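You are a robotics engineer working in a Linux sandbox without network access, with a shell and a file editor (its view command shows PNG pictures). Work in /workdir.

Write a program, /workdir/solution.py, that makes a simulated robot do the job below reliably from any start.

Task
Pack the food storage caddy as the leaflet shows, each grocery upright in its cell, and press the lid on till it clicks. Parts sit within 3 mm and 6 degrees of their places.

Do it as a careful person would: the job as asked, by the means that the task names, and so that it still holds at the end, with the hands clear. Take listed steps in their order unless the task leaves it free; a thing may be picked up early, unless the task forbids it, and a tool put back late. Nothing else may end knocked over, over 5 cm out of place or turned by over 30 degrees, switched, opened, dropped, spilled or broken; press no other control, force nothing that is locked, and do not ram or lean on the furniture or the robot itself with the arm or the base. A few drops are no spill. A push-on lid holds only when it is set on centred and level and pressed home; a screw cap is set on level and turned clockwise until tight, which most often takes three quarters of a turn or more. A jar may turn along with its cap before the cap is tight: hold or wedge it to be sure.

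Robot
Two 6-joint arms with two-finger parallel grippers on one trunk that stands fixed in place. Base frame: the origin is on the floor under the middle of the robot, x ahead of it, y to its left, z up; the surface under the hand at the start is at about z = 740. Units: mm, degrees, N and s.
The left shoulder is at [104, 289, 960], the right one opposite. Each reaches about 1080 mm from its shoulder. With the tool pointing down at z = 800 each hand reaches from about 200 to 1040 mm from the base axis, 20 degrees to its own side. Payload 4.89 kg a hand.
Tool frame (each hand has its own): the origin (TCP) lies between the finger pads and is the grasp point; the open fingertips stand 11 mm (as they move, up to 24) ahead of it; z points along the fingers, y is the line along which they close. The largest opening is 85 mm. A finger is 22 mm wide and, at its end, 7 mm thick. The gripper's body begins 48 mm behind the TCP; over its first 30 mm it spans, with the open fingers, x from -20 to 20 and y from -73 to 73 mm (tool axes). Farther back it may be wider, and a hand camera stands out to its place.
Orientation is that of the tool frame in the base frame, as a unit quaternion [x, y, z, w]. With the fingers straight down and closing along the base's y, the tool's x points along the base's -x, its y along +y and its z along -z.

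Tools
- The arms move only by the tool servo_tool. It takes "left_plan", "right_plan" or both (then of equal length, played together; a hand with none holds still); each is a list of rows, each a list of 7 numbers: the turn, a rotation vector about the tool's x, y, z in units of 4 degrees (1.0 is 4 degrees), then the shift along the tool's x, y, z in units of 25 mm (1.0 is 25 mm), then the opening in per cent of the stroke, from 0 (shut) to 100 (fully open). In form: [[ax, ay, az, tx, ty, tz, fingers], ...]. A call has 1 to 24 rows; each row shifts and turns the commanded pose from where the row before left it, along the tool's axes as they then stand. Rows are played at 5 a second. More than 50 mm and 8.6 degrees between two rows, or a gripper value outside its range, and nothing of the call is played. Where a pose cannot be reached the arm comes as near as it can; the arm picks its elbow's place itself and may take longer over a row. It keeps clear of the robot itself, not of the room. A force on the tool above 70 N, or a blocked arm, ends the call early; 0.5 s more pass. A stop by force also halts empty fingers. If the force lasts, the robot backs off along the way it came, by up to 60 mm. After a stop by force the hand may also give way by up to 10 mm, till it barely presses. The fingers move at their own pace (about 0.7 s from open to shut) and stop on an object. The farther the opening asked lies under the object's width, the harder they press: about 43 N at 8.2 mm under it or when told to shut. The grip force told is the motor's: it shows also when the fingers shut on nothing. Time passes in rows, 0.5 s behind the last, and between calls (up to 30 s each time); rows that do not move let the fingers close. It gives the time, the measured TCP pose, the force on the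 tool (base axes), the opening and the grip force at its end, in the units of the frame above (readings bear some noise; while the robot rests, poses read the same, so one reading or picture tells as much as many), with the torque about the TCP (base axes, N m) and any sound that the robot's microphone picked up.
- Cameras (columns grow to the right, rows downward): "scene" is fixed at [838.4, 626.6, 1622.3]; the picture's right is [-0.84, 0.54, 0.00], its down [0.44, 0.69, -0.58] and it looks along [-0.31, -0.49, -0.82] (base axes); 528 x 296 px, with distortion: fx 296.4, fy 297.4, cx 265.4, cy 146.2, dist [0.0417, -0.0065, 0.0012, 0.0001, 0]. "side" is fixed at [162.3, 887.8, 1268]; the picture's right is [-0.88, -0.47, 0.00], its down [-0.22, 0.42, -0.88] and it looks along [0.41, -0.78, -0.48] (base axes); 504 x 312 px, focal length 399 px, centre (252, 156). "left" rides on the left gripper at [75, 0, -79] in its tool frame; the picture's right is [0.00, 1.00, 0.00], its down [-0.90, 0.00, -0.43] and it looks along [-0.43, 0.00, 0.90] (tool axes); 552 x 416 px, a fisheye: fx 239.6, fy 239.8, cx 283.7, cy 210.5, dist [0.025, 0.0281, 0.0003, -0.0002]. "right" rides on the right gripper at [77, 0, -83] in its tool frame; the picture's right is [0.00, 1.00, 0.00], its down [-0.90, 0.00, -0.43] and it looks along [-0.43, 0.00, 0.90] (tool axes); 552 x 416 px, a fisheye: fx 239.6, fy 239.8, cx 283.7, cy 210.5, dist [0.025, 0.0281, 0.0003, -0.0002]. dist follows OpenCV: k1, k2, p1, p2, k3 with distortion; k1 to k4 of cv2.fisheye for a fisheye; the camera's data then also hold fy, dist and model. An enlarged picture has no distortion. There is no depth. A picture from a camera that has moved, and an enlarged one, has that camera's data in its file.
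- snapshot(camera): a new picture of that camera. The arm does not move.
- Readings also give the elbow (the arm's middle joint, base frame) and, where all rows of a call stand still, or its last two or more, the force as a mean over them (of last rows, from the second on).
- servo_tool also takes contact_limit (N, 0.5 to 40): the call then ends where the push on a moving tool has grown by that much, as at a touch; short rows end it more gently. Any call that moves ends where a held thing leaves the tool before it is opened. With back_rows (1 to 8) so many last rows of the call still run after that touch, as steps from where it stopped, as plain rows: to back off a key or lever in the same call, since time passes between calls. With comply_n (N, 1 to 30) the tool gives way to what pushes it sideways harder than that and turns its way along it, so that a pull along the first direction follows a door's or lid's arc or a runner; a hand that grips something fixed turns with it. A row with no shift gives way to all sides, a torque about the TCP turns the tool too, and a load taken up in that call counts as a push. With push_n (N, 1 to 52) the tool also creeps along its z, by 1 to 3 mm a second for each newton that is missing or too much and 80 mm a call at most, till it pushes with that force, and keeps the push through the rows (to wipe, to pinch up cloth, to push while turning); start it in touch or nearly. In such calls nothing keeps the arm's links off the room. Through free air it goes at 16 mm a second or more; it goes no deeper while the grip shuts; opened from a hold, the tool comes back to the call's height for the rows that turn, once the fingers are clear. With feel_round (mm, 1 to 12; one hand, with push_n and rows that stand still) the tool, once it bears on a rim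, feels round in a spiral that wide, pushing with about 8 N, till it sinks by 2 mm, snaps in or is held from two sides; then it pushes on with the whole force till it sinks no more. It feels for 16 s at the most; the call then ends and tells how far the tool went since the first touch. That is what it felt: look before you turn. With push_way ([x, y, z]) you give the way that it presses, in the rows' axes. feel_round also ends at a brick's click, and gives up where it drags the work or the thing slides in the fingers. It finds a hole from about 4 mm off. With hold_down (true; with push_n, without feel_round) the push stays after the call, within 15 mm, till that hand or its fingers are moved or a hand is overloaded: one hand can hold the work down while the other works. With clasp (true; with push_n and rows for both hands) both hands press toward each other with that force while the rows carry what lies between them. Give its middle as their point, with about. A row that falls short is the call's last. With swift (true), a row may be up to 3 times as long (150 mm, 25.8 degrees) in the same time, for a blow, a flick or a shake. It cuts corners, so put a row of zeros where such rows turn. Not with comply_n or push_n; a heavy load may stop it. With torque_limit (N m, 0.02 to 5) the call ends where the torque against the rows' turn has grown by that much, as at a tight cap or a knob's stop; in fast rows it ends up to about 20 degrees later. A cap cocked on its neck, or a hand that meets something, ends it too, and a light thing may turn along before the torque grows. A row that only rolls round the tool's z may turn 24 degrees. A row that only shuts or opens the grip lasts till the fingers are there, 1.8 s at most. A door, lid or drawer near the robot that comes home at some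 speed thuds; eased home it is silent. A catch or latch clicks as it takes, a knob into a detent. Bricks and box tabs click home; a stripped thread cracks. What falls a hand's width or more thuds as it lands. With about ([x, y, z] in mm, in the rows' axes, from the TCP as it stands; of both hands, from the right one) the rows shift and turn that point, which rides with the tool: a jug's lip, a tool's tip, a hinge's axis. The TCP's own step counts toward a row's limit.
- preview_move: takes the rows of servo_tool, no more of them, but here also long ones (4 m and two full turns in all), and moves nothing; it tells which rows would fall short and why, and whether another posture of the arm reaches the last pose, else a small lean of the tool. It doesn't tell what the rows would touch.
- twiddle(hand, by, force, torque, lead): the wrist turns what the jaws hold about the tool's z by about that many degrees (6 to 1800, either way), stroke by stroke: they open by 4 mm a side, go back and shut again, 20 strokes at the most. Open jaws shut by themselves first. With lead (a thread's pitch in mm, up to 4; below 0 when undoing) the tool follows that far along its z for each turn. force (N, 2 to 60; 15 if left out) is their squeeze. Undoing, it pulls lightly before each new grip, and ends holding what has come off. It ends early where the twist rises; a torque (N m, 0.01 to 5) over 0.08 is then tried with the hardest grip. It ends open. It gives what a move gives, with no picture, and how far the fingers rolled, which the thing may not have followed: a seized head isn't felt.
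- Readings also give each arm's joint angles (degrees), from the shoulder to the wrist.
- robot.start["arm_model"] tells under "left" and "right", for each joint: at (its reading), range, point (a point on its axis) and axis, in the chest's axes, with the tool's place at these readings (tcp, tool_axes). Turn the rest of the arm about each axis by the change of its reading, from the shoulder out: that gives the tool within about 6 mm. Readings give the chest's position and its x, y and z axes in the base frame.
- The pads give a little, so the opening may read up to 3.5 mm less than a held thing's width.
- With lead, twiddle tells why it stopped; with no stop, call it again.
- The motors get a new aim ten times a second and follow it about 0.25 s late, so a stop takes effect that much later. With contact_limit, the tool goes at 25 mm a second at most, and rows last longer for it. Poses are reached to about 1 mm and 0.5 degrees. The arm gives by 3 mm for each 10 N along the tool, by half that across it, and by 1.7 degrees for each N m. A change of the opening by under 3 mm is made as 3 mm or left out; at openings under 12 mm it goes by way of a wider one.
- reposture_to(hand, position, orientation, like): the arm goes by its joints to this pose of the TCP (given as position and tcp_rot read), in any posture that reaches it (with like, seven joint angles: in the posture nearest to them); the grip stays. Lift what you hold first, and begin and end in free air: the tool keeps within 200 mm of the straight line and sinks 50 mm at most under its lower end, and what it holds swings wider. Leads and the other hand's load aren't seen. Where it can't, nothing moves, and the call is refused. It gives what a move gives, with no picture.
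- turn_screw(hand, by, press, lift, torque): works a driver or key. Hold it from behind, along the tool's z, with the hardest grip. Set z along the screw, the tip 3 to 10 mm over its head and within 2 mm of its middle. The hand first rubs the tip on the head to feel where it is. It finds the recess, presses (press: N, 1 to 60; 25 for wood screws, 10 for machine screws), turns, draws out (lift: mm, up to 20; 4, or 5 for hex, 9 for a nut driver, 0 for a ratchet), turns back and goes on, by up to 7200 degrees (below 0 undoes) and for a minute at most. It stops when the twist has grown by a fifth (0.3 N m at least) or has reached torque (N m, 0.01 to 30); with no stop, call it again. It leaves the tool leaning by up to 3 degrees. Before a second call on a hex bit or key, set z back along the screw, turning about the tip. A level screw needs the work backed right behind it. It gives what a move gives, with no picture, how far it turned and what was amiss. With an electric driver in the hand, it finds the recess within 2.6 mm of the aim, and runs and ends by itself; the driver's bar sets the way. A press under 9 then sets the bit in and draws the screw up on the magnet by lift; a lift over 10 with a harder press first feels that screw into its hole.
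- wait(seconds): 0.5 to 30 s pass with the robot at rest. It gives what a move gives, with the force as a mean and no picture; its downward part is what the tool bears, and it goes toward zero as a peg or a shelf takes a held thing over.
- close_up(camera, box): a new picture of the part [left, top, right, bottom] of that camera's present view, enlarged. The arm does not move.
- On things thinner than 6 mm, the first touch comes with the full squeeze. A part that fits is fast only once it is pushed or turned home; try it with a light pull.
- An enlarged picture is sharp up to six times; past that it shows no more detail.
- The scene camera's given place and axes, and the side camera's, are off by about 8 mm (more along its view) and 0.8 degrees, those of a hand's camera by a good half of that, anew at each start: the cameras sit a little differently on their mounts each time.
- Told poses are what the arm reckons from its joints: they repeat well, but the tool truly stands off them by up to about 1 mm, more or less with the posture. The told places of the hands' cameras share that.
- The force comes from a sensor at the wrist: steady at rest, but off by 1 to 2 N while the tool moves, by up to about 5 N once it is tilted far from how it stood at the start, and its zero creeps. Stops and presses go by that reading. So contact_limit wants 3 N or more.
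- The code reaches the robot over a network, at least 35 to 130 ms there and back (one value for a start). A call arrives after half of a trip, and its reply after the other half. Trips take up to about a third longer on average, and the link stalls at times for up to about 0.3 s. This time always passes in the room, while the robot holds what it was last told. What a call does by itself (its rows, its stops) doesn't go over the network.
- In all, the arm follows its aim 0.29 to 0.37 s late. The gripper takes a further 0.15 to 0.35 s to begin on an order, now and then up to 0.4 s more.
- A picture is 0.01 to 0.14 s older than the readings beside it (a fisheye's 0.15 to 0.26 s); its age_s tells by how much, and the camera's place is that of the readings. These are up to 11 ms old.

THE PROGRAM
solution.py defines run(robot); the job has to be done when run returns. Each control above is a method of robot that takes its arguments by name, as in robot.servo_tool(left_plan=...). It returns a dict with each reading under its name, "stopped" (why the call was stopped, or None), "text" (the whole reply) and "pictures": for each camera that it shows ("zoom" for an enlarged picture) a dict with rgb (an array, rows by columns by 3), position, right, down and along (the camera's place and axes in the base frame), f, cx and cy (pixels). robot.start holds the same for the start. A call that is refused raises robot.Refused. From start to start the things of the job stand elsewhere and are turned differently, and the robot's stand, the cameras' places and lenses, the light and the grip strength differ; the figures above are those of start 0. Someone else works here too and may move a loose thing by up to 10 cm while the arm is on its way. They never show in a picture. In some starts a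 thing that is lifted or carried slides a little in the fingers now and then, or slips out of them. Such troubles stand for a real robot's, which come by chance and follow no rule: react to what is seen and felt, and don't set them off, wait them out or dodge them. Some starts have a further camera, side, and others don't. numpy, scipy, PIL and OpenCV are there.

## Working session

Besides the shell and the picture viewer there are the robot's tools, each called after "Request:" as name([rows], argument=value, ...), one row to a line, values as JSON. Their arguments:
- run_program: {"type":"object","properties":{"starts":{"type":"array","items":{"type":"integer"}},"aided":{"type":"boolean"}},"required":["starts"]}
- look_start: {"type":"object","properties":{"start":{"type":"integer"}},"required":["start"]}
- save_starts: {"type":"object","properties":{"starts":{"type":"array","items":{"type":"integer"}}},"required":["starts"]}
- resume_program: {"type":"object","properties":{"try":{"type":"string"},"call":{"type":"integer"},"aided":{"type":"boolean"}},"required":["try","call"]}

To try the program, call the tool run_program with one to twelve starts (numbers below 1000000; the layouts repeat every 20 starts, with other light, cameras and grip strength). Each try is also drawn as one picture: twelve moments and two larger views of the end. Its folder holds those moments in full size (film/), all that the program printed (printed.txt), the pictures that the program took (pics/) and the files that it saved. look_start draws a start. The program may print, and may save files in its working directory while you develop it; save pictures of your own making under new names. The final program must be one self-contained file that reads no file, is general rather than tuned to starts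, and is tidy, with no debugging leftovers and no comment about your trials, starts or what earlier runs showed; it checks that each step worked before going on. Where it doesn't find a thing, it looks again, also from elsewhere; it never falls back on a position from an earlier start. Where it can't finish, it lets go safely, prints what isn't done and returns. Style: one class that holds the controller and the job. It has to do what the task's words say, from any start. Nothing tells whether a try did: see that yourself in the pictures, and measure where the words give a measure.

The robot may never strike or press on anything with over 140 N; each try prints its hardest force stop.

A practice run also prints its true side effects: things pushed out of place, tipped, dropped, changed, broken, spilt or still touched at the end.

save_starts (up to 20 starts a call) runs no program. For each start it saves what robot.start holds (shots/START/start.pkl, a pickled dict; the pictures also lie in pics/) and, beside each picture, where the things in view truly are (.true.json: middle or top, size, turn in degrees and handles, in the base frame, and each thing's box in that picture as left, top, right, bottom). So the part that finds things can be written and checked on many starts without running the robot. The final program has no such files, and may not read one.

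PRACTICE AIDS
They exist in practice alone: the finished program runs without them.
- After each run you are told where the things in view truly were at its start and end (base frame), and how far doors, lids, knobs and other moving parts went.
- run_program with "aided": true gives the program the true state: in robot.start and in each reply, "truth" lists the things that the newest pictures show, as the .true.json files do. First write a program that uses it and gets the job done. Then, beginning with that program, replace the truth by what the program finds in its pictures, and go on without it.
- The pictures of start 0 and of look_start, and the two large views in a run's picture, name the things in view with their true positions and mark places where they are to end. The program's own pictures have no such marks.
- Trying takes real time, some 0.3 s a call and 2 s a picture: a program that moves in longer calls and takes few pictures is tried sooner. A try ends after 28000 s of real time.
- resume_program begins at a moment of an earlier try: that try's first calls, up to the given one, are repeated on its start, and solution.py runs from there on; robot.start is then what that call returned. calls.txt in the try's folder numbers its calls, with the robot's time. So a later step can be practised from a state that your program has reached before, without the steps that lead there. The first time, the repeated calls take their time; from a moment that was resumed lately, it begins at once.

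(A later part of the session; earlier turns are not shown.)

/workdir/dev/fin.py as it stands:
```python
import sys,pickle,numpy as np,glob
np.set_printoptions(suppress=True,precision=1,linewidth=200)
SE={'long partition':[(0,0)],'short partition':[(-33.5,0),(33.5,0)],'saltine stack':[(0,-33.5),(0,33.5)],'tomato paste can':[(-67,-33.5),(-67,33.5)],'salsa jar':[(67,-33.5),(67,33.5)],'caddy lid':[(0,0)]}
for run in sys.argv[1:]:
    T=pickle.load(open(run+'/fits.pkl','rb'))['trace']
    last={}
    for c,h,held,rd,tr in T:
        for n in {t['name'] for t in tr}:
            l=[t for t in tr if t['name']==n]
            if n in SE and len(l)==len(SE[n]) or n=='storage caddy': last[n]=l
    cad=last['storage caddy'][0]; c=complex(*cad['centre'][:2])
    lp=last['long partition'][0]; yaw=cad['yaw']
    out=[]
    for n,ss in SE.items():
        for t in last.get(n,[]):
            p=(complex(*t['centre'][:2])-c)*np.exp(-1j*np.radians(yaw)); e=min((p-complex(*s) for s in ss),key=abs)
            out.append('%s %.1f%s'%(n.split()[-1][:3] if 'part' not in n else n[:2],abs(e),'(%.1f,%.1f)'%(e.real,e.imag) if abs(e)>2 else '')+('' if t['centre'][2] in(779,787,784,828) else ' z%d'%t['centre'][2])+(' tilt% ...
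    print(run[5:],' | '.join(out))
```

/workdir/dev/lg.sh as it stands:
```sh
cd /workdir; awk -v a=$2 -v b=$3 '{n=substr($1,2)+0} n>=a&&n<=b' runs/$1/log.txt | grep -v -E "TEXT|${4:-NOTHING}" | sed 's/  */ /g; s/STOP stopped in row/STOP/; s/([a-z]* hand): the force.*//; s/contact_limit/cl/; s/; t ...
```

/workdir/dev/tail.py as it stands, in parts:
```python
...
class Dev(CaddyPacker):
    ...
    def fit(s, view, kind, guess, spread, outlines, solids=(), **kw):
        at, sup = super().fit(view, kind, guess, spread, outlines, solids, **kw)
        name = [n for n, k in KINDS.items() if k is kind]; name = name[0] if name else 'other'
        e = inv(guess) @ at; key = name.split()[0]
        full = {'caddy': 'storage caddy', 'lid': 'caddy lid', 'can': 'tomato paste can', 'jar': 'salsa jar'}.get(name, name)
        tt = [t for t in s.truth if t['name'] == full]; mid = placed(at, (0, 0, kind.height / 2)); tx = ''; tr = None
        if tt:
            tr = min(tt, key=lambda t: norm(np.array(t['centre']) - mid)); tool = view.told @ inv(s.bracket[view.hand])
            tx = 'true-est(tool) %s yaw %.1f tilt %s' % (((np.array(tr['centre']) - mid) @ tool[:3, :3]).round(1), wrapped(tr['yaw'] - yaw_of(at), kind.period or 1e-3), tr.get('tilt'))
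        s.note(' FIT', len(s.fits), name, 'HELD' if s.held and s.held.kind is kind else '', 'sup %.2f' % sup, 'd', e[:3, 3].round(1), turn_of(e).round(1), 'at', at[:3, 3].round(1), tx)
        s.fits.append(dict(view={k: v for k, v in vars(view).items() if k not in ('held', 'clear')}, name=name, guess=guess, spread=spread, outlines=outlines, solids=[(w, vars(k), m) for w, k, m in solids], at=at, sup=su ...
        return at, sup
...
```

Request:
run_program(starts=[71,72,74,75,76,77], aided=true)

```text
start 71: the program ran to its end; ended at 1362 s after 845 calls; force stops 0; side effects: none; picture: runs/034_start71/film.png
truly, at the start (base frame, mm): storage caddy middle [536.0, -179.0, 770.0], turned 82.0 degrees; long partition middle [843.0, 113.0, 780.0], turned -86.0 degrees; short partition middle [808.0, 110.0, 780.0], turned -86.0 degrees; short partition middle [773.0, 108.0, 780.0], turned -86.0 degrees; tomato paste can middle [737.0, -65.0, 783.0], turned 47.0 degrees; tomato paste can middle [746.0, -314.0, 783.0], turned 14.0 degrees; saltine stack middle [744.0, -441.0, 783.0], turned 48.0 degrees; saltine stack middle [746.0, -204.0, 783.0], turned 172.0 degrees; salsa jar middle [582.0, -343.0, 780.0], turned -112.0 degrees; salsa jar middle [836.0, -453.0, 780.0], turned 7.0 degrees; caddy lid middle [528.0, 116.0, 777.0], turned -143.0 degrees; sardine tin middle [612.0, -535.0, 750.0], turned -2.0 degrees; yellow mailer left inner wall middle [464.0, -636.0, 741.0], turned to 0.0 degrees (shut 90.0, open 0.0); partition block middle [807.0, 110.0, 748.0], turned -86.0 degrees; yellow mailer left wall top middle [464.0, -670.0, 741.0], turned to 0.0 degrees (shut 90.0, open 0.0); medium sauce bottle middle [655.0, 343.0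, 799.0], turned -115.0 degrees
truly, at the end (base frame, mm): storage caddy middle [537.0, -177.0, 770.0], turned 82.0 degrees; long partition middle [537.0, -178.0, 779.0], turned 82.0 degrees; short partition middle [542.0, -145.0, 779.0], turned 172.0 degrees; short partition middle [532.0, -211.0, 779.0], turned -8.0 degrees; tomato paste can middle [497.0, -239.0, 787.0], turned 84.0 degrees; tomato paste can middle [562.0, -248.0, 787.0], turned -122.0 degrees; saltine stack middle [505.0, -173.0, 787.0], turned 83.0 degrees; saltine stack middle [571.0, -182.0, 787.0], turned 172.0 degrees; salsa jar middle [514.0, -106.0, 784.0], turned -105.0 degrees; salsa jar middle [579.0, -115.0, 784.0], turned 153.0 degrees; caddy lid middle [537.0, -177.0, 828.0], turned -98.0 degrees; price ticket middle [582.0, 503.0, 770.0], turned -90.0 degrees; yellow mailer left inner wall middle [464.0, -636.0, 741.0], turned to 0.0 degrees (shut 90.0, open 0.0); hot sauce bottle middle [655.0, 507.0, 799.0], turned -45.0 degrees; yellow mailer left wall top middle [464.0, -670.0, 741.0], turned to 0.0 degrees (shut 90.0, open 0.0); price ticket middle [582.0, 425.0, 770.0], turned -90.0 degrees
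truly, parts that move: yellow mailer left inner wall turns from 90 (shut) to 0 (open) degrees: 0 at the start, 0 to 0 on the way, 0 at the end; yellow mailer left wall top turns from 90 (shut) to 0 (open) degrees: 0 at the start, 0 to 0 on the way, 0 at the end; yellow mailer left outer wall turns from 90 (shut) to 0 (open) degrees: 0 at the start, 0 to 0 on the way, 0 at the end; yellow mailer left front ear turns from 90 (shut) to 0 (open) degrees: -0 at the start, -0 to -0 on the way, -0 at the end; yellow mailer left lid wing turns from 90 (shut) to 0 (open) degrees: 0 at the start, 0 to 0 on the way, 0 at the end; yellow mailer left back ear turns from 90 (shut) to 0 (open) degrees: 0 at the start, 0 to 0 on the way, 0 at the end
Setback: the short partition slipped out of the fingers.
Looking for the short partition.
Setback: the saltine stack slipped out of the fingers.
Looking for the saltine stack.
Setback: the saltine stack does not sit in its place.
Setback: the jar slipped out of the fingers.
Setback: the saltine stack slipped out of the fingers.
Looking for the saltine stack.
Setback: the can slipped out of the fingers.
Setback: the saltine stack could not be got at.
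Looking for the saltine stack.
Looking for the can.
Setback: the can slipped out of the fingers.
Looking for the can.
Looking for the jar.
Setback: the jar does not sit in its place.
The caddy is packed and its lid has clicked.

start 72: the program ran to its end; ended at 954 s after 570 calls; force stops 0; side effects: none; picture: runs/034_start72/film.png
truly, at the start (base frame, mm): storage caddy middle [740.0, 21.0, 770.0], turned -178.0 degrees; long partition middle [797.0, 220.0, 780.0], turned -100.0 degrees; short partition middle [763.0, 226.0, 780.0], turned -100.0 degrees; short partition middle [728.0, 232.0, 780.0], turned -100.0 degrees; tomato paste can middle [566.0, -217.0, 783.0], turned 74.0 degrees; tomato paste can middle [771.0, -160.0, 783.0], turned 2.0 degrees; saltine stack middle [664.0, -137.0, 783.0], turned 157.0 degrees; saltine stack middle [795.0, -305.0, 783.0], turned 13.0 degrees; salsa jar middle [561.0, 46.0, 780.0], turned 121.0 degrees; salsa jar middle [692.0, -276.0, 780.0], turned -16.0 degrees; caddy lid middle [531.0, 251.0, 777.0], turned -116.0 degrees; sardine tin middle [612.0, -385.0, 750.0], turned -2.0 degrees; medium sauce bottle middle [655.0, 493.0, 799.0], turned -115.0 degrees; price ticket middle [582.0, 497.0, 770.0], turned -90.0 degrees; hot sauce bottle middle [737.0, 493.0, 799.0], turned -105.0 degrees; mild sauce bottle middle [655.0, 575.0, 799.0], turned -55.0 degrees
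truly, at the end (base frame, mm): storage caddy middle [740.0, 21.0, 770.0], turned -177.0 degrees; long partition middle [739.0, 21.0, 779.0], turned -177.0 degrees; short partition middle [773.0, 22.0, 779.0], turned 93.0 degrees; short partition middle [706.0, 20.0, 779.0], turned 93.0 degrees; tomato paste can middle [806.0, 58.0, 787.0], turned 121.0 degrees; tomato paste can middle [810.0, -9.0, 787.0], turned -40.0 degrees; saltine stack middle [741.0, -13.0, 787.0], turned 93.0 degrees; saltine stack middle [737.0, 54.0, 787.0], turned -87.0 degrees; salsa jar middle [675.0, -16.0, 784.0], turned 10.0 degrees; salsa jar middle [671.0, 51.0, 784.0], turned -59.0 degrees; caddy lid middle [740.0, 21.0, 828.0], turned -177.0 degrees; price ticket middle [582.0, 575.0, 770.0], turned -90.0 degrees; price ticket middle [582.0, 497.0, 770.0], turned -90.0 degrees; yellow mailer left outer wall middle [464.0, -555.0, 741.0], turned to 0.0 degrees (shut 90.0, open 0.0); yellow mailer left wall top middle [464.0, -520.0, 741.0], turned to 0.0 degrees (shut 90.0, open 0.0); yellow mailer left inner wall middle [464.0, -486.0, 741.0], turned to 0.0 degrees (shut 90.0, open 0.0)
truly, parts that move: yellow mailer left outer wall turns from 90 (shut) to 0 (open) degrees: 0 at the start, 0 to 0 on the way, 0 at the end; yellow mailer left wall top turns from 90 (shut) to 0 (open) degrees: 0 at the start, 0 to 0 on the way, 0 at the end; yellow mailer left inner wall turns from 90 (shut) to 0 (open) degrees: 0 at the start, 0 to 0 on the way, 0 at the end; yellow mailer left front ear turns from 90 (shut) to 0 (open) degrees: -0 at the start, -0 to -0 on the way, -0 at the end; yellow mailer left back ear turns from 90 (shut) to 0 (open) degrees: 0 at the start, 0 to 0 on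 the way, 0 at the end; yellow mailer left lid wing turns from 90 (shut) to 0 (open) degrees: 0 at the start, 0 to 0 on the way, 0 at the end
Setback: the short partition slipped out of the fingers.
Looking for the short partition.
Setback: the jar slipped out of the fingers.
Looking for the jar.
Setback: the saltine stack does not sit in its place.
The caddy is packed and its lid has clicked.

start 74: the program ran to its end; ended at 827 s after 482 calls; force stops 0; side effects: none; picture: runs/034_start74/film.png
truly, at the start (base frame, mm): storage caddy middle [551.0, -45.0, 770.0], turned -91.0 degrees; long partition middle [761.0, 96.0, 780.0], turned -86.0 degrees; short partition middle [726.0, 94.0, 780.0], turned -86.0 degrees; short partition middle [691.0, 92.0, 780.0], turned -86.0 degrees; tomato paste can middle [397.0, -19.0, 783.0], turned 3.0 degrees; tomato paste can middle [446.0, -201.0, 783.0], turned 7.0 degrees; saltine stack middle [333.0, -210.0, 783.0], turned -121.0 degrees; saltine stack middle [406.0, -109.0, 783.0], turned -44.0 degrees; salsa jar middle [687.0, -100.0, 780.0], turned 73.0 degrees; salsa jar middle [763.0, -316.0, 780.0], turned -59.0 degrees; caddy lid middle [520.0, 227.0, 777.0], turned -88.0 degrees; mild sauce bottle middle [719.0, 393.0, 799.0], turned -80.0 degrees; hot sauce bottle middle [637.0, 393.0, 799.0], turned -105.0 degrees; medium sauce bottle middle [555.0, 393.0, 799.0], turned -115.0 degrees; hot sauce bottle middle [719.0, 475.0, 799.0], turned -15.0 degrees; medium sauce bottle middle [637.0, 475.0, 799.0], turned -30.0 degrees
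truly, at the end (base frame, mm): storage caddy middle [541.0, -58.0, 770.0], turned -94.0 degrees; long partition middle [542.0, -59.0, 779.0], turned 86.0 degrees; short partition middle [545.0, -25.0, 779.0], turned 176.0 degrees; short partition middle [540.0, -92.0, 779.0], turned -4.0 degrees; tomato paste can middle [397.0, -19.0, 783.0], turned 3.0 degrees; tomato paste can middle [446.0, -201.0, 783.0], turned 7.0 degrees; saltine stack middle [333.0, -210.0, 783.0], turned -121.0 degrees; saltine stack middle [416.0, -148.0, 764.0], turned -56.0 degrees; salsa jar middle [687.0, -100.0, 780.0], turned 73.0 degrees; salsa jar middle [763.0, -316.0, 780.0], turned -59.0 degrees; caddy lid middle [520.0, 227.0, 777.0], turned -88.0 degrees; sardine tin middle [512.0, -485.0, 750.0], turned -2.0 degrees; yellow mailer left inner wall middle [364.0, -586.0, 741.0], turned to 0.0 degrees (shut 90.0, open 0.0); yellow mailer left back ear middle [456.0, -662.0, 741.0], turned to 0.0 degrees (shut 90.0, open 0.0); yellow mailer left wall top middle [364.0, -620.0, 741.0], turned to 0.0 degrees (shut 90.0, open 0.0); yellow mailer left outer wall middle [364.0, -655.0, 741.0], turned to 0.0 degrees (shut 90.0, open 0.0)
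truly, parts that move: yellow mailer left inner wall turns from 90 (shut) to 0 (open) degrees: 0 at the start, 0 to 0 on the way, 0 at the end; yellow mailer left back ear turns from 90 (shut) to 0 (open) degrees: 0 at the start, 0 to 0 on the way, 0 at the end; yellow mailer left wall top turns from 90 (shut) to 0 (open) degrees: 0 at the start, 0 to 0 on the way, 0 at the end; yellow mailer left outer wall turns from 90 (shut) to 0 (open) degrees: 0 at the start, 0 to 0 on the way, 0 at the end; yellow mailer left lid wing turns from 90 (shut) to 0 (open) degrees: 0 at the start, 0 to 0 on the way, 0 at the end
Setback: the short partition slipped out of the fingers.
Looking for the short partition.
Setback: the short partition could not be got at.
Looking for the short partition.
Setback: the short partition had to be drawn clear.
Looking for the short partition.
Setback: the saltine stack slipped out of the fingers.
Looking for the saltine stack.
Setback: the saltine stack could not be got at.
Looking for the saltine stack.
Setback: the saltine stack could not be got at.
Looking for the saltine stack.
Setback: the saltine stack could not be got at.
Looking for the saltine stack.
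Setback: the saltine stack could not be got at.
Looking for the saltine stack.
Setback: the saltine stack cannot be taken safely as it seems to lie.

                           ^^^^^^^^^^^^^^^^^^^^^^^^^^^^^^^^^^^^^^^
TimeoutError: too many searches

start 75: the program ran to its end; ended at 537 s after 283 calls; force stops 0; side effects: none; picture: runs/034_start75/film.png
truly, at the start (base frame, mm): storage caddy middle [777.0, 123.0, 770.0], turned 176.0 degrees; long partition middle [910.0, 332.0, 780.0], turned -87.0 degrees; short partition middle [875.0, 330.0, 780.0], turned -87.0 degrees; short partition middle [841.0, 328.0, 780.0], turned -87.0 degrees; tomato paste can middle [721.0, -203.0, 783.0], turned 23.0 degrees; tomato paste can middle [830.0, -190.0, 783.0], turned 14.0 degrees; saltine stack middle [524.0, 70.0, 783.0], turned -43.0 degrees; saltine stack middle [588.0, -133.0, 783.0], turned -77.0 degrees; salsa jar middle [801.0, -44.0, 780.0], turned -95.0 degrees; salsa jar middle [829.0, -303.0, 780.0], turned 107.0 degrees; caddy lid middle [610.0, 315.0, 777.0], turned -165.0 degrees; medium sauce bottle middle [705.0, 493.0, 799.0], turned -115.0 degrees; price ticket middle [632.0, 497.0, 770.0], turned -90.0 degrees; hot sauce bottle middle [787.0, 493.0, 799.0], turned -105.0 degrees; mild sauce bottle middle [705.0, 575.0, 799.0], turned -55.0 degrees; price ticket middle [632.0, 575.0, 770.0], turned -90.0 degrees
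truly, at the end (base frame, mm): storage caddy middle [778.0, 123.0, 770.0], turned 176.0 degrees; long partition middle [777.0, 123.0, 779.0], turned -4.0 degrees; short partition middle [879.0, 330.0, 780.0], turned -87.0 degrees; short partition middle [462.0, -97.0, 741.0], turned 1.0 degrees; tomato paste can middle [721.0, -203.0, 783.0], turned 23.0 degrees; tomato paste can middle [830.0, -190.0, 783.0], turned 14.0 degrees; saltine stack middle [524.0, 70.0, 783.0], turned -43.0 degrees; saltine stack middle [588.0, -133.0, 783.0], turned -77.0 degrees; salsa jar middle [801.0, -44.0, 780.0], turned -95.0 degrees; salsa jar middle [829.0, -303.0, 780.0], turned 107.0 degrees; caddy lid middle [610.0, 315.0, 777.0], turned -165.0 degrees; price ticket middle [632.0, 575.0, 770.0], turned -90.0 degrees; price ticket middle [632.0, 497.0, 770.0], turned -90.0 degrees; price ticket middle [632.0, 653.0, 770.0], turned -90.0 degrees; sardine tin middle [662.0, -385.0, 750.0], turned -2.0 degrees; ticket block middle [632.0, 575.0, 749.0], turned -90.0 degrees
truly, parts that move: yellow mailer left front ear turns from 90 (shut) to 0 (open) degrees: -0 at the start, -0 to -0 on the way, -0 at the end; yellow mailer left outer wall turns from 90 (shut) to 0 (open) degrees: 0 at the start, 0 to 0 on the way, 0 at the end; yellow mailer left wall top turns from 90 (shut) to 0 (open) degrees: 0 at the start, 0 to 0 on the way, 0 at the end; yellow mailer left inner wall turns from 90 (shut) to 0 (open) degrees: 0 at the start, 0 to 0 on the way, 0 at the end; yellow mailer front wall turns from 90 (shut) to 0 (open) degrees: 0 at the start, 0 to 0 on the way, 0 at the end
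Setback: the short partition slipped out of the fingers.
Looking for the short partition.
Setback: the short partition could not be got at.
Looking for the short partition.
Setback: the short partition had to be drawn clear.
Looking for the short partition.
Setback: the short partition could not be got at.
Looking for the short partition.
Setback: the short partition had to be drawn clear.
Looking for the short partition.
Setback: the short partition is left for the other hand.

                           ^^^^^^^^^^^^^^^^^^^^^^^^^^^^^^^^^^^^^^^
TimeoutError: too many searches

start 76: the program ran to its end; ended at 1822 s after 1097 calls; force stops 0; side effects: none; picture: runs/034_start76/film.png
truly, at the start (base frame, mm): storage caddy middle [543.0, 1.0, 770.0], turned -82.0 degrees; long partition middle [762.0, 328.0, 780.0], turned -91.0 degrees; short partition middle [727.0, 329.0, 780.0], turned -91.0 degrees; short partition middle [692.0, 330.0, 780.0], turned -91.0 degrees; tomato paste can middle [489.0, -168.0, 783.0], turned -71.0 degrees; tomato paste can middle [627.0, -185.0, 783.0], turned 45.0 degrees; saltine stack middle [719.0, -220.0, 783.0], turned -110.0 degrees; saltine stack middle [714.0, -90.0, 783.0], turned 1.0 degrees; salsa jar middle [823.0, -223.0, 780.0], turned 167.0 degrees; salsa jar middle [377.0, -173.0, 780.0], turned 117.0 degrees; caddy lid middle [431.0, 290.0, 777.0], turned 149.0 degrees; sardine tin middle [512.0, -385.0, 750.0], turned -2.0 degrees; partition block middle [726.0, 329.0, 748.0], turned -91.0 degrees; hot sauce bottle middle [637.0, 493.0, 799.0], turned -105.0 degrees; medium sauce bottle middle [555.0, 493.0, 799.0], turned -115.0 degrees; leaflet middle [894.0, 65.0, 873.0],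 turned -91.0 degrees
truly, at the end (base frame, mm): storage caddy middle [543.0, 3.0, 770.0], turned -82.0 degrees; long partition middle [543.0, 4.0, 779.0], turned 98.0 degrees; short partition middle [537.0, 36.0, 779.0], turned 8.0 degrees; short partition middle [548.0, -30.0, 779.0], turned -172.0 degrees; tomato paste can middle [566.0, 74.0, 787.0], turned 116.0 degrees; tomato paste can middle [500.0, 64.0, 787.0], turned -156.0 degrees; saltine stack middle [576.0, 8.0, 787.0], turned -82.0 degrees; saltine stack middle [510.0, -2.0, 787.0], turned 8.0 degrees; salsa jar middle [519.0, -68.0, 784.0], turned -160.0 degrees; salsa jar middle [585.0, -58.0, 784.0], turned 76.0 degrees; caddy lid middle [543.0, 3.0, 828.0], turned -82.0 degrees; mild sauce bottle middle [555.0, 575.0, 799.0], turned -55.0 degrees; price ticket middle [482.0, 575.0, 770.0], turned -90.0 degrees; medium sauce bottle middle [555.0, 493.0, 799.0], turned -115.0 degrees; price ticket middle [482.0, 497.0, 770.0], turned -90.0 degrees; hot sauce bottle middle [555.0, 657.0, 799.0], turned -45.0 degrees
truly, parts that move: yellow mailer left back ear turns from 90 (shut) to 0 (open) degrees: 0 at the start, 0 to 0 on the way, 0 at the end; yellow mailer left outer wall turns from 90 (shut) to 0 (open) degrees: 0 at the start, 0 to 0 on the way, 0 at the end; yellow mailer left wall top turns from 90 (shut) to 0 (open) degrees: 0 at the start, 0 to 0 on the way, 0 at the end; yellow mailer left lid wing turns from 90 (shut) to 0 (open) degrees: 0 at the start, 0 to 0 on the way, 0 at the end; yellow mailer left inner wall turns from 90 (shut) to 0 (open) degrees: 0 at the start, 0 to 0 on the way, 0 at the end
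Setback: the long partition slipped out of the fingers.
Looking for the long partition.
Setback: the short partition slipped out of the fingers.
Looking for the short partition.
Setback: the short partition was not caught by the fingers.
Looking for the short partition.
Setback: the short partition was not caught by the fingers.
Looking for the short partition.
Setback: the short partition had to be drawn clear.
Looking for the short partition.
Setback: the short partition was not caught by the fingers.
Looking for the short partition.
Setback: the short partition slipped out of the fingers.
Looking for the short partition.
Setback: the jar slipped out of the fingers.
Looking for the jar.
Setback: the lid slipped out of the fingers.
Looking for the lid.
Setback: the lid slipped out of the fingers.
Looking for the lid.
Setback: the can does not sit in its place.
Setback: the saltine stack does not sit in its place.
Setback: the saltine stack does not sit in its place.
Setback: the can does not sit in its place.
The caddy is packed and its lid has clicked.

start 77: the program ran to its end; ended at 1148 s after 725 calls; force stops 0; side effects: none; picture: runs/034_start77/film.png
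truly, at the start (base frame, mm): storage caddy middle [608.0, -22.0, 770.0], turned -10.0 degrees; long partition middle [906.0, 247.0, 780.0], turned -89.0 degrees; short partition middle [871.0, 246.0, 780.0], turned -89.0 degrees; short partition middle [836.0, 245.0, 780.0], turned -89.0 degrees; tomato paste can middle [467.0, -216.0, 783.0], turned 40.0 degrees; tomato paste can middle [579.0, -334.0, 783.0], turned 44.0 degrees; saltine stack middle [803.0, -15.0, 783.0], turned -25.0 degrees; saltine stack middle [790.0, -204.0, 783.0], turned 21.0 degrees; salsa jar middle [673.0, -225.0, 780.0], turned 49.0 degrees; salsa jar middle [875.0, -92.0, 780.0], turned 77.0 degrees; caddy lid middle [647.0, 210.0, 777.0], turned 37.0 degrees; price ticket middle [632.0, 603.0, 770.0], turned -90.0 degrees; price ticket middle [632.0, 525.0, 770.0], turned -90.0 degrees; ticket block middle [632.0, 525.0, 749.0], turned -90.0 degrees; price ticket middle [632.0, 447.0, 770.0], turned -90.0 degrees; hot sauce bottle middle [705.0, 607.0, 799.0], turned -45.0 degrees
truly, at the end (base frame, mm): storage caddy middle [610.0, -23.0, 770.0], turned -10.0 degrees; long partition middle [610.0, -22.0, 779.0], turned 170.0 degrees; short partition middle [643.0, -28.0, 779.0], turned 80.0 degrees; short partition middle [577.0, -16.0, 779.0], turned 80.0 degrees; tomato paste can middle [550.0, 22.0, 787.0], turned -14.0 degrees; tomato paste can middle [538.0, -44.0, 787.0], turned 80.0 degrees; saltine stack middle [616.0, 10.0, 787.0], turned 80.0 degrees; saltine stack middle [604.0, -56.0, 787.0], turned 80.0 degrees; salsa jar middle [669.0, -67.0, 784.0], turned -5.0 degrees; salsa jar middle [680.0, -2.0, 784.0], turned 114.0 degrees; caddy lid middle [610.0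, -23.0, 828.0], turned -10.0 degrees; yellow mailer left front ear middle [422.0, -613.0, 741.0], turned to -0.0 degrees (shut 90.0, open 0.0); yellow mailer left wall top middle [514.0, -570.0, 741.0], turned to 0.0 degrees (shut 90.0, open 0.0); yellow mailer left inner wall middle [514.0, -536.0, 741.0], turned to 0.0 degrees (shut 90.0, open 0.0); yellow mailer left outer wall middle [514.0, -605.0, 741.0], turned to 0.0 degrees (shut 90.0, open 0.0); price ticket middle [632.0, 525.0, 770.0], turned -90.0 degrees
truly, parts that move: yellow mailer left front ear turns from 90 (shut) to 0 (open) degrees: -0 at the start, -0 to -0 on the way, -0 at the end; yellow mailer left wall top turns from 90 (shut) to 0 (open) degrees: 0 at the start, 0 to 0 on the way, 0 at the end; yellow mailer left inner wall turns from 90 (shut) to 0 (open) degrees: 0 at the start, 0 to 0 on the way, 0 at the end; yellow mailer left outer wall turns from 90 (shut) to 0 (open) degrees: 0 at the start, 0 to 0 on the way, 0 at the end; yellow mailer left back ear turns from 90 (shut) to 0 (open) degrees: 0 at the start, 0 to 0 on the way, 0 at the end; yellow mailer left lid wing turns from 90 (shut) to 0 (open) degrees: 0 at the start, 0 to 0 on the way, 0 at the end
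Setback: the short partition slipped out of the fingers.
Looking for the short partition.
Setback: the short partition had to be drawn clear.
Looking for the short partition.
Setback: the saltine stack slipped out of the fingers.
Looking for the saltine stack.
Setback: the saltine stack slipped out of the fingers.
Looking for the saltine stack.
Setback: the lid slipped out of the fingers.
Looking for the lid.
Setback: the jar does not sit in its place.
Setback: the can does not sit in its place.
The caddy is packed and its lid has clicked.
```

```bash
cd /workdir && python dev/fin.py runs/034_start7[1267] 2>&1 | cut -c1-220; awk '{n=substr($1,2)+0} n>=270' runs/034_start74/log.txt | grep -E "LOCATE|RETRIEVE|SETBACK|MOVED|SLIP|SEARCHED|LOST|STOP" | grep -v TEXT | sed 's/  */ /g' | cut -c1-175
```

```text
034_start71 lo 1.0 | sh 1.2 tilt1 | sh 0.9 | sta 1.3 | sta 0.9 | can 2.5(0.0,-2.5) | can 1.2 tilt180 | jar 0.8 | jar 0.6 | lid 0.0
034_start72 lo 1.0 | sh 0.9 | sh 0.9 | sta 0.9 | sta 1.3 | can 0.8 | can 1.3 | jar 0.2 | jar 0.3 | lid 0.0
034_start76 lo 1.0 | sh 1.3 | sh 0.4 | sta 0.4 | sta 0.4 | can 0.8 | can 0.8 | jar 0.2 | jar 0.8 | lid 0.0
034_start77 lo 1.0 | sh 0.8 | sh 1.2 | sta 0.2 | sta 0.2 | can 0.4 | can 0.4 | jar 1.3 | jar 1.8 | lid 0.0
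[278] SLIP saltine stack
[279] MOVED saltine stack [ 416. -148. 764.] yaw -56.0 tilt 90 nearest before 45 tool at [ 406.8 -108.4 947.9]
[280] LOST [517.55 -44.5 947.95] [518.3 -44.1 947.6] None 39.9 None
[280] SETBACK the saltine stack slipped out of the fingers
[294] LOCATE 6 saltine stack 0.52 [ 415. -149. 765.] tilt 90 err [ 1. 1. -1.] true tilt 90
[308] LOCATE 7 saltine stack 0.61 [ 415. -148. 765.] tilt 90 err [ 1. 0. -1.] true tilt 90
[316] SEARCHED saltine stack fallen [ 415. -148. 765.] tilt 90 err [ 1. 0. -1.] true tilt 90
[316] RETRIEVE saltine stack cost 21.8 left tilt 45 roll 48 grip [ 6. 0. 14.] [-0.71 -0. 0.71] gape 58.5 skew 0 tight 16.5
[319] mv l [ 445.3 -133.1 775.2] yaw 26.2 {'contact_limit': 5} e [ -0.4 -1.1 -64.5] [0.1 0.2 0.1] F [-1.6, -1.8, 1.5] w 58.1 0.3 t 557.5 STOP stopped in row 3 (left hand): the
[320] SETBACK the saltine stack could not be got at
[336] LOCATE 8 saltine stack 0.60 [ 416. -148. 765.] tilt 90 err [ 0. 0. -1.] true tilt 90
[350] LOCATE 9 saltine stack 0.60 [ 415. -148. 765.] tilt 90 err [ 1. 0. -1.] true tilt 90
[358] SEARCHED saltine stack fallen [ 415. -148. 765.] tilt 90 err [ 1. 0. -1.] true tilt 90
[358] RETRIEVE saltine stack cost 27.7 left tilt 45 roll 47 grip [ 6. 0. 14.] [-0.71 -0. 0.71] gape 58.5 skew 0 tight 16.4
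[361] MOVED long partition [548. -48. 779.] yaw 87.0 tilt 0 nearest before 6 tool at [ 484.9 -113.4 820.7]
[361] MOVED short partition [546. -82. 779.] yaw -3.0 tilt 0 nearest before 6 tool at [ 484.9 -113.4 820.7]
[361] mv l [ 445.3 -133. 775.4] yaw 26.3 {'contact_limit': 5} e [ 0.5 -0.8 -63. ] [-0. 0.4 0.2] F [-0.9, -1.4, 0.8] w 58.1 0.1 t 628.2 STOP stopped in row 3 (left hand): the f
[362] MOVED storage caddy [546. -51. 770.] yaw -94.0 tilt 0 nearest before 8 tool at [ 484.9 -113.6 820.4]
[362] MOVED short partition [549. -17. 779.] yaw 176.0 tilt 0 nearest before 5 tool at [ 484.9 -113.6 820.4]
[362] SETBACK the saltine stack could not be got at
[378] LOCATE 10 saltine stack 0.61 [ 415. -148. 765.] tilt 90 err [ 1. -0. -1.] true tilt 90
[392] LOCATE 11 saltine stack 0.61 [ 416. -148. 765.] tilt 90 err [ 0. 0. -1.] true tilt 90
[400] SEARCHED saltine stack fallen [ 416. -148. 765.] tilt 90 err [ 0. 0. -1.] true tilt 90
[400] RETRIEVE saltine stack cost 34.2 left tilt 45 roll 47 grip [ 6. -0. 14.] [-0.71 -0. 0.71] gape 58.5 skew 0 tight 17.0
[403] MOVED storage caddy [542. -57. 770.] yaw -94.0 tilt 0 nearest before 7 tool at [ 486.2 -112.6 821.1]
[403] MOVED long partition [543. -57. 779.] yaw 86.0 tilt 0 nearest before 10 tool at [ 486.2 -112.6 821.1]
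[403] MOVED short partition [545. -24. 779.] yaw 176.0 tilt 1 nearest before 8 tool at [ 486.2 -112.6 821.1]
[403] MOVED short partition [541. -91. 779.] yaw -4.0 tilt 1 nearest before 10 tool at [ 486.2 -112.6 821.1]
[403] mv l [ 445.6 -133.2 775.4] yaw 26.2 {'contact_limit': 5} e [ 0.7 -0.5 -61. ] [ 0.2 -0.2 -0.1] F [-0.7, -0.8, -0.8] w 58.1 0.0 t 698.3 STOP stopped in row 3 (left hand): 
[404] SETBACK the saltine stack could not be got at
[419] LOCATE 12 saltine stack 0.59 [ 415. -148. 765.] tilt 90 err [ 1. 0. -1.] true tilt 90
[433] LOCATE 13 saltine stack 0.59 [ 415. -148. 765.] tilt 90 err [ 1. 0. -1.] true tilt 90
[441] SEARCHED saltine stack fallen [ 415. -148. 765.] tilt 90 err [ 1. 0. -1.] true tilt 90
[441] RETRIEVE saltine stack cost 40.0 left tilt 45 roll 47 grip [ 6. -0. 14.] [-0.71 0. 0.71] gape 58.5 skew 0 tight 16.7
[444] mv l [ 445.4 -133.2 775.1] yaw 26.2 {'contact_limit': 5} e [ 0.1 0.4 -54.6] [-0.4 0.5 -0. ] F [0.0, -0.7, -0.1] w 58.1 0.1 t 768.3 STOP stopped in row 5 (left hand): the
[445] SETBACK the saltine stack could not be got at
[460] LOCATE 14 saltine stack 0.59 [ 416. -148. 765.] tilt 90 err [ 0. -0. -1.] true tilt 90
[474] LOCATE 15 saltine stack 0.59 [ 415. -148. 765.] tilt 90 err [ 1. 0. -1.] true tilt 90
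[482] SEARCHED saltine stack fallen [ 415. -148. 765.] tilt 90 err [ 1. 0. -1.] true tilt 90
[482] RETRIEVE saltine stack cost 46.2 left tilt 45 roll 47 grip [ 6. 0. 14.] [-0.71 -0. 0.71] gape 58.5 skew 0 tight 17.0
[482] SETBACK the saltine stack cannot be taken safely as it seems to lie
```

```bash
cd /workdir && grep -E "RETRIEVE|SETBACK|MOVED|SLIP|SEARCHED|LOST" runs/034_start75/log.txt | grep -v TEXT | sed 's/  */ /g' | cut -c1-175
```

```text
[75] MOVED long partition [776. 123. 780.] yaw -4.0 tilt 0 nearest before 248 tool at [776.9 122. 884.1]
[91] SLIP short partition
[92] MOVED short partition [799. 237. 752.] yaw -23.0 tilt 94 nearest before 104 tool at [845.2 327.6 947.3]
[93] LOST [827.59 224.22 946.24] [831.1 241.9 945.9] None 0.0 None
[93] SETBACK the short partition slipped out of the fingers
[121] SEARCHED short partition fallen [799. 236. 753.] tilt 95 err [ 0. 1. -1.] true tilt 94
[121] RETRIEVE short partition cost 24.7 left tilt 10 roll -107 grip [ -0. -22. 65.] [-0. 1. -0.] gape 44.0 skew 0 tight 11.0
[125] SETBACK the short partition could not be got at
[154] SEARCHED short partition fallen [799. 236. 753.] tilt 95 err [ 0. 1. -1.] true tilt 94
[154] RETRIEVE short partition cost 30.8 left tilt 10 roll -107 grip [ -0. -22. 65.] [ 0. 1. -0.] gape 44.0 skew 0 tight 11.0
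[154] SETBACK (draw)
[159] MOVED short partition [797. 242. 752.] yaw -30.0 tilt 95 nearest before 5 tool at [757.9 244.5 772.4]
[160] SETBACK the short partition had to be drawn clear
[189] SEARCHED short partition fallen [796. 242. 753.] tilt 96 err [ 1. 0. -1.] true tilt 95
[189] RETRIEVE short partition cost 23.8 left tilt 11 roll -114 grip [ 0. -22. 65.] [-0. 1. -0.] gape 44.0 skew 0 tight 10.0
[193] SETBACK the short partition could not be got at
[222] SEARCHED short partition fallen [796. 242. 753.] tilt 96 err [ 1. 0. -1.] true tilt 95
[222] RETRIEVE short partition cost 30.3 left tilt 10 roll -114 grip [ 0. -22. 65.] [-0. 1. -0.] gape 44.0 skew 0 tight 10.5
[222] SETBACK (draw)
[227] MOVED short partition [795. 250. 751.] yaw -37.0 tilt 96 nearest before 8 tool at [824.8 214.1 781.7]
[228] SETBACK the short partition had to be drawn clear
[257] SEARCHED short partition fallen [794. 249. 752.] tilt 98 err [ 1. 1. -1.] true tilt 96
[257] RETRIEVE short partition cost 20.3 left tilt 11 roll -127 grip [ 0. -24. 59.] [0. 0.97 0.26] gape 44.0 skew 0 tight 6.2
[268] MOVED short partition [ 480. 3. 1004.] yaw 0.0 tilt 51 nearest before 469 tool at [ 450.2 -561.1 1100.7]
[281] MOVED short partition [462. -64. 775.] yaw 0.0 tilt 6 nearest before 239 tool at [507.8 -60.5 801.8]
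[282] MOVED short partition [462. -97. 741.] yaw 1.0 tilt 90 nearest before 47 tool at [507.7 -60.4 801.8]
[282] SETBACK the short partition is left for the other hand
```

```bash
cd /workdir && awk '{n=substr($1,2)+0} n>=425' runs/034_start71/log.txt | grep -E "LOCATE|RETRIEVE|SETBACK|MOVED|SLIP|SEARCHED|LOST|RESULT can|FIT [0-9]* can|HAND" | grep -v TEXT | sed 's/  */ /g; s/true-est(tool)//' | cut -c1-165
```

```text
[427] FIT 107 can sup 0.88 d [-0.9 -0.6 -2. ] [ 0. -0. -0.] at [ 563.2 -248.7 743.1]  [ 1.3 -0.5 -0.9] yaw -0.0 tilt 0
[427] FIT 108 can sup 0.88 d [-0.8 -0.6 -0.8] [-0.1 0.1 0.1] at [ 563.2 -248.6 744.3]  [ 1.2 -0.5 0.3] yaw -0.0 tilt 0
[427] RESULT can [-0.95 -0.58 -2. ] [-0.02 -0.01 -0. ]
[437] SETBACK the saltine stack does not sit in its place
[438] RETRIEVE saltine stack cost 11.5 left tilt 0 roll 25 grip [-0. -0. 95.] [ 0. 0. -1.] gape 58.5 skew 0 tight 10.5
[438] RETRIEVE jar cost 1.6 left tilt 0 roll -107 grip [ 0. 0. 83.] [ 0. -0. -1.] gape 59 skew 0 tight 1.9
[438] RETRIEVE jar cost 1.6 left tilt 0 roll -107 grip [ 0. 0. 83.] [ 0. -0. -1.] gape 59 skew 0 tight 1.9
[446] LOST [ 578.54 -116.14 978.75] [ 578. -116.6 953.7] stopped in row 6 (left hand): the held thing left the tool; the commanded pose is now the measured one 40.0 
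[446] SETBACK the jar slipped out of the fingers
[446] RETRIEVE saltine stack cost 4.9 left tilt 0 roll 25 grip [-0. -0. 95.] [ 0. 0. -1.] gape 58.5 skew 0 tight 3.9
[447] MOVED salsa jar [ 583. -122. 784.] yaw 47.0 tilt 0 nearest before 7 tool at [ 578. -116.6 953.7]
[452] LOST [ 566.61 -176.44 868.1 ] [ 566.1 -176.2 868.2] stopped in row 6 (left hand): the held thing left the tool; the commanded pose is now the measured one 40.0
[452] SETBACK the saltine stack slipped out of the fingers
[467] LOCATE 4 saltine stack 0.33 [ 568. -183. 787.] tilt 5 err [-3. 1. 0.] true tilt 0
[481] LOCATE 5 saltine stack 0.34 [ 566. -183. 787.] tilt 178 err [-1. 1. -0.] true tilt 0
[489] SEARCHED saltine stack fallen [ 566. -183. 787.] tilt 2 err [-1. 1. -0.] true tilt 0
[489] RETRIEVE saltine stack cost 11.7 left tilt 2 roll 39 grip [ 0. 0. 83.] [ 0. -0. -1.] gape 58.5 skew 0 tight 12.0
[489] RETRIEVE can cost 1.4 right tilt 0 roll 123 grip [ 0. 0. 94.] [ 0. 0. -1.] gape 62 skew 0 tight 0.1
[489] RETRIEVE can cost 1.4 right tilt 0 roll 123 grip [ 0. 0. 94.] [ 0. 0. -1.] gape 62 skew 0 tight 0.1
[498] MOVED tomato paste can [695. -64. 783.] yaw -73.0 tilt 179 nearest before 42 tool at [ 601.2 -124.6 974.3]
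[498] LOST [640. 0. 959.48] [620.6 -61.9 967. ] stopped in row 4 (right hand): the held thing left the tool; the commanded pose is now the measured one 43.2 None
[498] SETBACK the can slipped out of the fingers
[498] RETRIEVE saltine stack cost 9.4 left tilt 2 roll 39 grip [ 0. 0. 83.] [ 0. -0. -1.] gape 68.5 skew 0 tight 10.3
[504] SETBACK the saltine stack could not be got at
[519] LOCATE 6 saltine stack 0.36 [ 568. -182. 787.] tilt 175 err [-3. -0. 0.] true tilt 0
[533] LOCATE 7 saltine stack 0.34 [ 571. -183. 786.] tilt 172 err [-6. 1. 1.] true tilt 0
[541] SEARCHED saltine stack fallen [ 571. -183. 786.] tilt 8 err [-6. 1. 1.] true tilt 0
[541] RETRIEVE saltine stack cost 12.5 left tilt 7 roll 37 grip [ 5. 0. 94.] [-0.26 -0. -0.97] gape 68.5 skew 0 tight 5.4
[581] LOCATE 8 can 0.29 [697. -62. 785.] tilt 5 err [-2. -1. -2.] true tilt 180
[595] LOCATE 9 can 0.25 [696. -63. 786.] tilt 5 err [-1. -0. -3.] true tilt 180
[595] SEARCHED can standing [696. -63. 786.] tilt 5 err [-1. -0. -3.] true tilt 180
[597] FIT 124 can sup 0.82 d [-3.6 1.4 -0.3] [-0. 0. -1.3] at [696. -62.8 739.7]  [ 1. -0.3 -0.3] yaw -0.0 tilt 180
[599] FIT 125 can sup 0.81 d [-0.5 0.4 -0.1] [-0. 0. -0.5] at [695.5 -62.4 739.5]  [ 0.5 -0.6 -0.5] yaw 0.0 tilt 180
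[604] LOST [695.52 -62.4 947.48] [696.7 -62.1 947.5] stopped in row 4 (left hand): the held thing left the tool; the commanded pose is now the measured one 42.8 None
[604] SETBACK the can slipped out of the fingers
[605] MOVED tomato paste can [702. -44. 783.] yaw -70.0 tilt 180 nearest before 21 tool at [696.7 -62.1 947.5]
[618] LOCATE 10 can 0.25 [703. -43. 785.] tilt 4 err [-1. -1. -2.] true tilt 180
[632] LOCATE 11 can 0.25 [704. -44. 785.] tilt 5 err [-2. -0. -2.] true tilt 180
[632] SEARCHED can standing [704. -44. 785.] tilt 5 err [-2. -0. -2.] true tilt 180
[634] FIT 126 can sup 0.81 d [-4.2 1.9 -0.7] [-0. 0. -1.1] at [702.9 -43.5 739.3]  [ 0.9 -0.5 -0.7] yaw -0.0 tilt 180
[636] FIT 127 can sup 0.81 d [-0.1 0.3 0.2] [-0. 0. -0.1] at [702.8 -43.2 739.5]  [ 0.8 -0.8 -0.5] yaw -0.0 tilt 180
[643] FIT 128 can HELD sup 1.00 d [-0.4 0.3 13.2] [-0. -0. 0.] at [ 561.2 -247.8 877.5]  [ 0.1 -0.4 12.5] yaw -0.0 tilt 180
[646] FIT 131 can HELD sup 1.00 d [0. 0. 0.1] [-0. -0. 0.] at [ 560.8 -247.9 839.6]  [-0.1 -0. 12.6] yaw -0.0 tilt 180
[649] MOVED tomato paste can [ 561. -248. 793.] yaw -123.0 tilt 180 nearest before 6 tool at [ 561.2 -248.5 908.8]
[659] FIT 136 can sup 0.73 d [-0.8 -0.1 -1.6] [ 0. -0. 0.] at [ 561.9 -249.1 743.3]  [ 1.5 -0.1 -0.7] yaw -0.0 tilt 180
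[659] FIT 137 can sup 0.73 d [-0.9 0. -2.2] [ 0.1 -0.1 -0.6] at [ 562. -249.2 742.7]  [ 1.7 -0.1 -1.3] yaw -0.0 tilt 180
[659] RESULT can [-0.83 -0.06 -1.65] [-0. -0. 0.03]
[674] LOCATE 12 jar 0.33 [ 586. -121. 785.] tilt 6 err [-3. -0. -1.] true tilt 0
[688] LOCATE 13 jar 0.32 [ 586. -121. 785.] tilt 5 err [-3. -0. -1.] true tilt 0
[688] SEARCHED jar fallen [ 586. -121. 785.] tilt 5 err [-3. -0. -1.] true tilt 0
[688] RETRIEVE jar cost 1.2 left tilt 5 roll -91 grip [ 0. -0. 83.] [ 0. -0. -1.] gape 59 skew 0 tight 1.1
[716] SETBACK the jar does not sit in its place
[717] RETRIEVE jar cost 6.2 right tilt 15 roll 87 grip [-5. 0. 82.] [ 0.26 -0. -0.97] gape 59 skew 0 tight 5.4
[717] RETRIEVE jar cost 0.9 left tilt 0 roll -29 grip [ 0. -0. 83.] [ 0. 0. -1.] gape 59 skew 0 tight 1.1
[717] RETRIEVE jar cost 0.9 left tilt 0 roll -29 grip [ 0. -0. 83.] [ 0. 0. -1.] gape 59 skew 0 tight 1.1
[730] SETBACK (made room)
[730] RETRIEVE jar cost 0.0 right tilt 0 roll 80 grip [ 0. 0. 83.] [ 0. -0. -1.] gape 69 skew 0 tight 0.9
[801] FIT 177 can sup 0.93 d [ 0.7 -0.5 -0.1] [-0. -0. -0.] at [ 496.1 -238.6 745.3]  [ 0.3 -0.2 1.3] yaw 0.0 tilt 0
[801] FIT 178 can sup 0.93 d [ 0.8 -0.5 0. ] [ 0. -0.2 -0. ] at [ 496.3 -238.5 745.3]  [ 0.4 -0.2 1.3] yaw 0.0 tilt 0
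[801] RESULT can [ 0.69 -0.54 -0.06] [ 0.05 0. -0. ]
[806] FIT 181 can sup 0.73 d [-0.6 -0.2 -1.1] [-0. -0. -0.] at [ 562.7 -249. 744. ]  [ 1.8 -0.8 -0. ] yaw -0.0 tilt 180
[806] FIT 182 can sup 0.75 d [-1. -0.1 -1.8] [ 0.1 -0. -0.3] at [ 563. -249.3 743.3]  [ 2.3 -0.9 -0.7] yaw 0.0 tilt 180
[806] RESULT can [-0.56 -0.16 -1.15] [-0.03 -0.02 -0.01]
```

```bash
cd /workdir && sh dev/lg.sh 034_start71 441 453 | cut -c1-150; sh dev/lg.sh 034_start71 493 504 | cut -c1-150; grep "'opening': \(39.5\|40\|43\)}" runs/034_start71/log.txt | sed 's/  */ /g' | awk '{print $1,$3,$(NF-4),$(NF-3),$(NF-2)}' | tr '\n' ';'; echo; grep -c . runs/034_start71/calls.txt; grep -n "slid\|slip" runs/034_start71/log.txt | grep -v SETBACK | cut -c1-200 | head
```

```text
[441] mv l [ 578.5 -116.1 898.7] yaw -142.6 {'cl': 8} e [-1.1 0. 0. ] [-0. -0.3 -0.2] F [0.8, -0.4, 1.0] w 58.9 0.1 t 660.9 
[442] mv l [ 578.5 -116.1 834.7] yaw -142.6 {'cl': 5} e [-1. 0.1 -0.2] [-0. -0.3 -0.2] F [0.0, -0.2, 0.7] w 58.9 0.0 t 664.8 
[443] mv l [ 578.5 -116.1 828.7] yaw -142.6 {'cl': 4} e [-0.8 0.5 -0.1] [-0. -0.3 -0.2] F [0.1, -0.4, 0.5] w 58.9 0.0 t 666.6 
[444] mv l [ 578.5 -116.1 828.7] yaw -142.6 {'opening': 40} e [-0.8 0.6 -0.1] [-0. -0.3 -0.2] F [0.6, -0.8, 0.8] w 48.4 22.1 t 668.6 
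[445] mv l [ 578.5 -116.1 853.7] yaw -142.6 {'cl': 25} e [-1. -0.3 -0.3] [-0. -0.3 -0.2] F [-0.5, -0.9, -1.6] w 48.4 22.4 t 670.9 
[446] LOST [ 578.54 -116.14 978.75] [ 578. -116.6 953.7] stopped in row 6 (left hand): the held thing left the tool
[446] SETBACK the jar slipped out of the fingers
[446] RETRIEVE saltine stack cost 4.9 left tilt 0 roll 25 grip [-0. -0. 95.] [ 0. 0. -1.] gape 58.5 skew 0 tight 3.9
[447] MOVED salsa jar [ 583. -122. 784.] yaw 47.0 tilt 0 nearest before 7 tool at [ 578. -116.6 953.7]
[447] mv l [ 572.3 -146.3 932.2] yaw -76.5 e [-0.3 -0.2 -0. ] [0.2 0.2 0.1] F [0.7, -0.3, 0.2] w 58.9 0.0 t 675.3 
[448] mv l [ 566.7 -176.1 910.6] yaw -14.9 {'cl': 8} e [ 0. -0.1 -0.1] [0.1 0.2 0.1] F [-0.2, 0.1, 0.5] w 58.9 0.0 t 678.0 
[449] mv l [ 567.1 -176.2 846.6] yaw -14.9 {'cl': 5} e [ 0.6 -0.2 -0.2] [0.2 0.3 0.1] F [-0.1, -0.5, 0.5] w 58.9 0.0 t 682.1 
[450] mv l [ 567.2 -176.3 840.6] yaw -14.9 {'cl': 4} e [ 0.4 -0.4 -2.5] [0.1 0.2 0.1] F [0.3, -0.4, 1.3] w 58.9 0.2 t 684.1 STOP 6 
[451] mv l [ 566.7 -176.5 843.1] yaw -14.9 {'opening': 39.5} e [ 0.1 0.2 -2. ] [-0.2 -0.1 0. ] F [-0.2, 0.5, 4.2] w 49.7 22.6 t 686.0 
[452] LOST [ 566.61 -176.44 868.1 ] [ 566.1 -176.2 868.2] stopped in row 6 (left hand): the held thing left the tool
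[452] SETBACK the saltine stack slipped out of the fingers
[453] mv l [ 566.1 -176.2 910. ] yaw -14.9 e [ 0.1 0.1 -0.4] [0. 0. 0.] F [-0.8, -0.3, -0.7] w 40.0 0.1 t 688.5 
[453] SEARCH saltine stack [ 567.26 -176.17 770.79]
[493] mv r [ 562.6 -248.3 838. ] yaw 127.4 {'cl': 4} e [-0.1 0.2 0.4] [-0.1 -0.2 0.4] F [0.0, 0.1, -0.7] w 61.9 0.2 t 772.0 
[494] mv r [ 562.6 -248.3 838. ] yaw 127.4 {'opening': 43} e [-0.1 0.2 0.4] [-0. -0.3 -0.1] F [0.4, 0.0, -0.8] w 51.1 26.6 t 773.8 
[495] mv r [ 562.6 -248.3 863. ] yaw 127.4 {'cl': 25} e [0.1 0.4 0.7] [-0.1 -0.2 -0.1] F [-0.1, 0.3, -3.7] w 51.1 26.1 t 776.0 
[496] mv r [ 562.6 -248.3 988. ] yaw 127.4 e [0.2 0.7 0.1] [-0.1 -0.2 -0.1] F [0.0, 0.8, -3.2] w 51.1 26.5 t 778.1 
[497] mv r [ 601.3 -124.1 973.7] yaw 53.3 e [ 0.4 -0.2 -0.6] [-0.3 -0.4 -0.1] F [-0.2, -0.4, -2.8] w 51.1 26.9 t 781.5 
[498] MOVED tomato paste can [695. -64. 783.] yaw -73.0 tilt 179 nearest before 42 tool at [ 601.2 -124.6 974.3]
[498] LOST [640. 0. 959.48] [620.6 -61.9 967. ] stopped in row 4 (right hand): the held thing left the tool
[498] SETBACK the can slipped out of the fingers
[498] RETRIEVE saltine stack cost 9.4 left tilt 2 roll 39 grip [ 0. 0. 83.] [ 0. -0. -1.] gape 68.5 skew 0 tight 10.3
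[499] mv r [ 450. -560. 1100.] yaw -0.0 {'opening': 85.3} e [ 0.8 0.2 -0.4] [ 0. -0.1 0.1] F [-0.1, 0.7, -1.4] w 85.1 0.0 t 786.6 
[500] mv l [ 565.2 -180.3 910. ] yaw -1.2 e [-2. 3. 2.9] [-0.5 0.1 0. ] F [-1.0, 0.1, -0.3] w 68.0 0.1 t 791.7 
[501] mv l [ 565.2 -180.3 910. ] yaw -1.2 e [-0.1 -1.1 -0.2] [-0. -0.1 0. ] F [0.3, 0.2, 0.0] w 68.0 0.0 t 793.4 
[502] mv l [ 565.2 -180.3 897. ] yaw -1.2 {'cl': 8} e [ 0.2 -0.9 0.2] [-0. -0.1 0. ] F [-0.2, -0.7, -0.3] w 68.0 0.1 t 794.9 
[503] mv l [ 565.8 -182. 833. ] yaw -1.2 {'cl': 5} e [ 0.3 -1.7 -7.9] [-0.1 -0.1 0. ] F [-0.3, -1.1, 1.3] w 68.0 0.0 t 798.9 STOP 17 
[504] mv l [ 565.3 -180.6 887. ] yaw -1.2 e [-0.1 1. 0.2] [-0. -0.1 0. ] F [1.0, -0.5, -0.7] w 68.0 0.0 t 800.4 
[504] SETBACK the saltine stack could not be got at
[198] r w 48.8 24.1;[225] r w 48.8 23.9;[269] r w 49.1 23.2;[299] r w 52.0 22.2;[328] r w 51.7 26.6;[357] r w 48.4 22.5;[386] r w 48.8 21.6;[444] l w 48.4 22.1;[451] l w 49.7 22.6;[494] r w 51.1 26.6;[545] l w 49.1 24.2;[602] l w 51.1 26.6;[639] l w 52.0 21.1;[694] l w 49.7 22.9;[722] l w 48.4 22.4;[737] r w 48.8 21.3;[766] r w 48.4 26.3;[822] r w 39.6 0.0;
845
```

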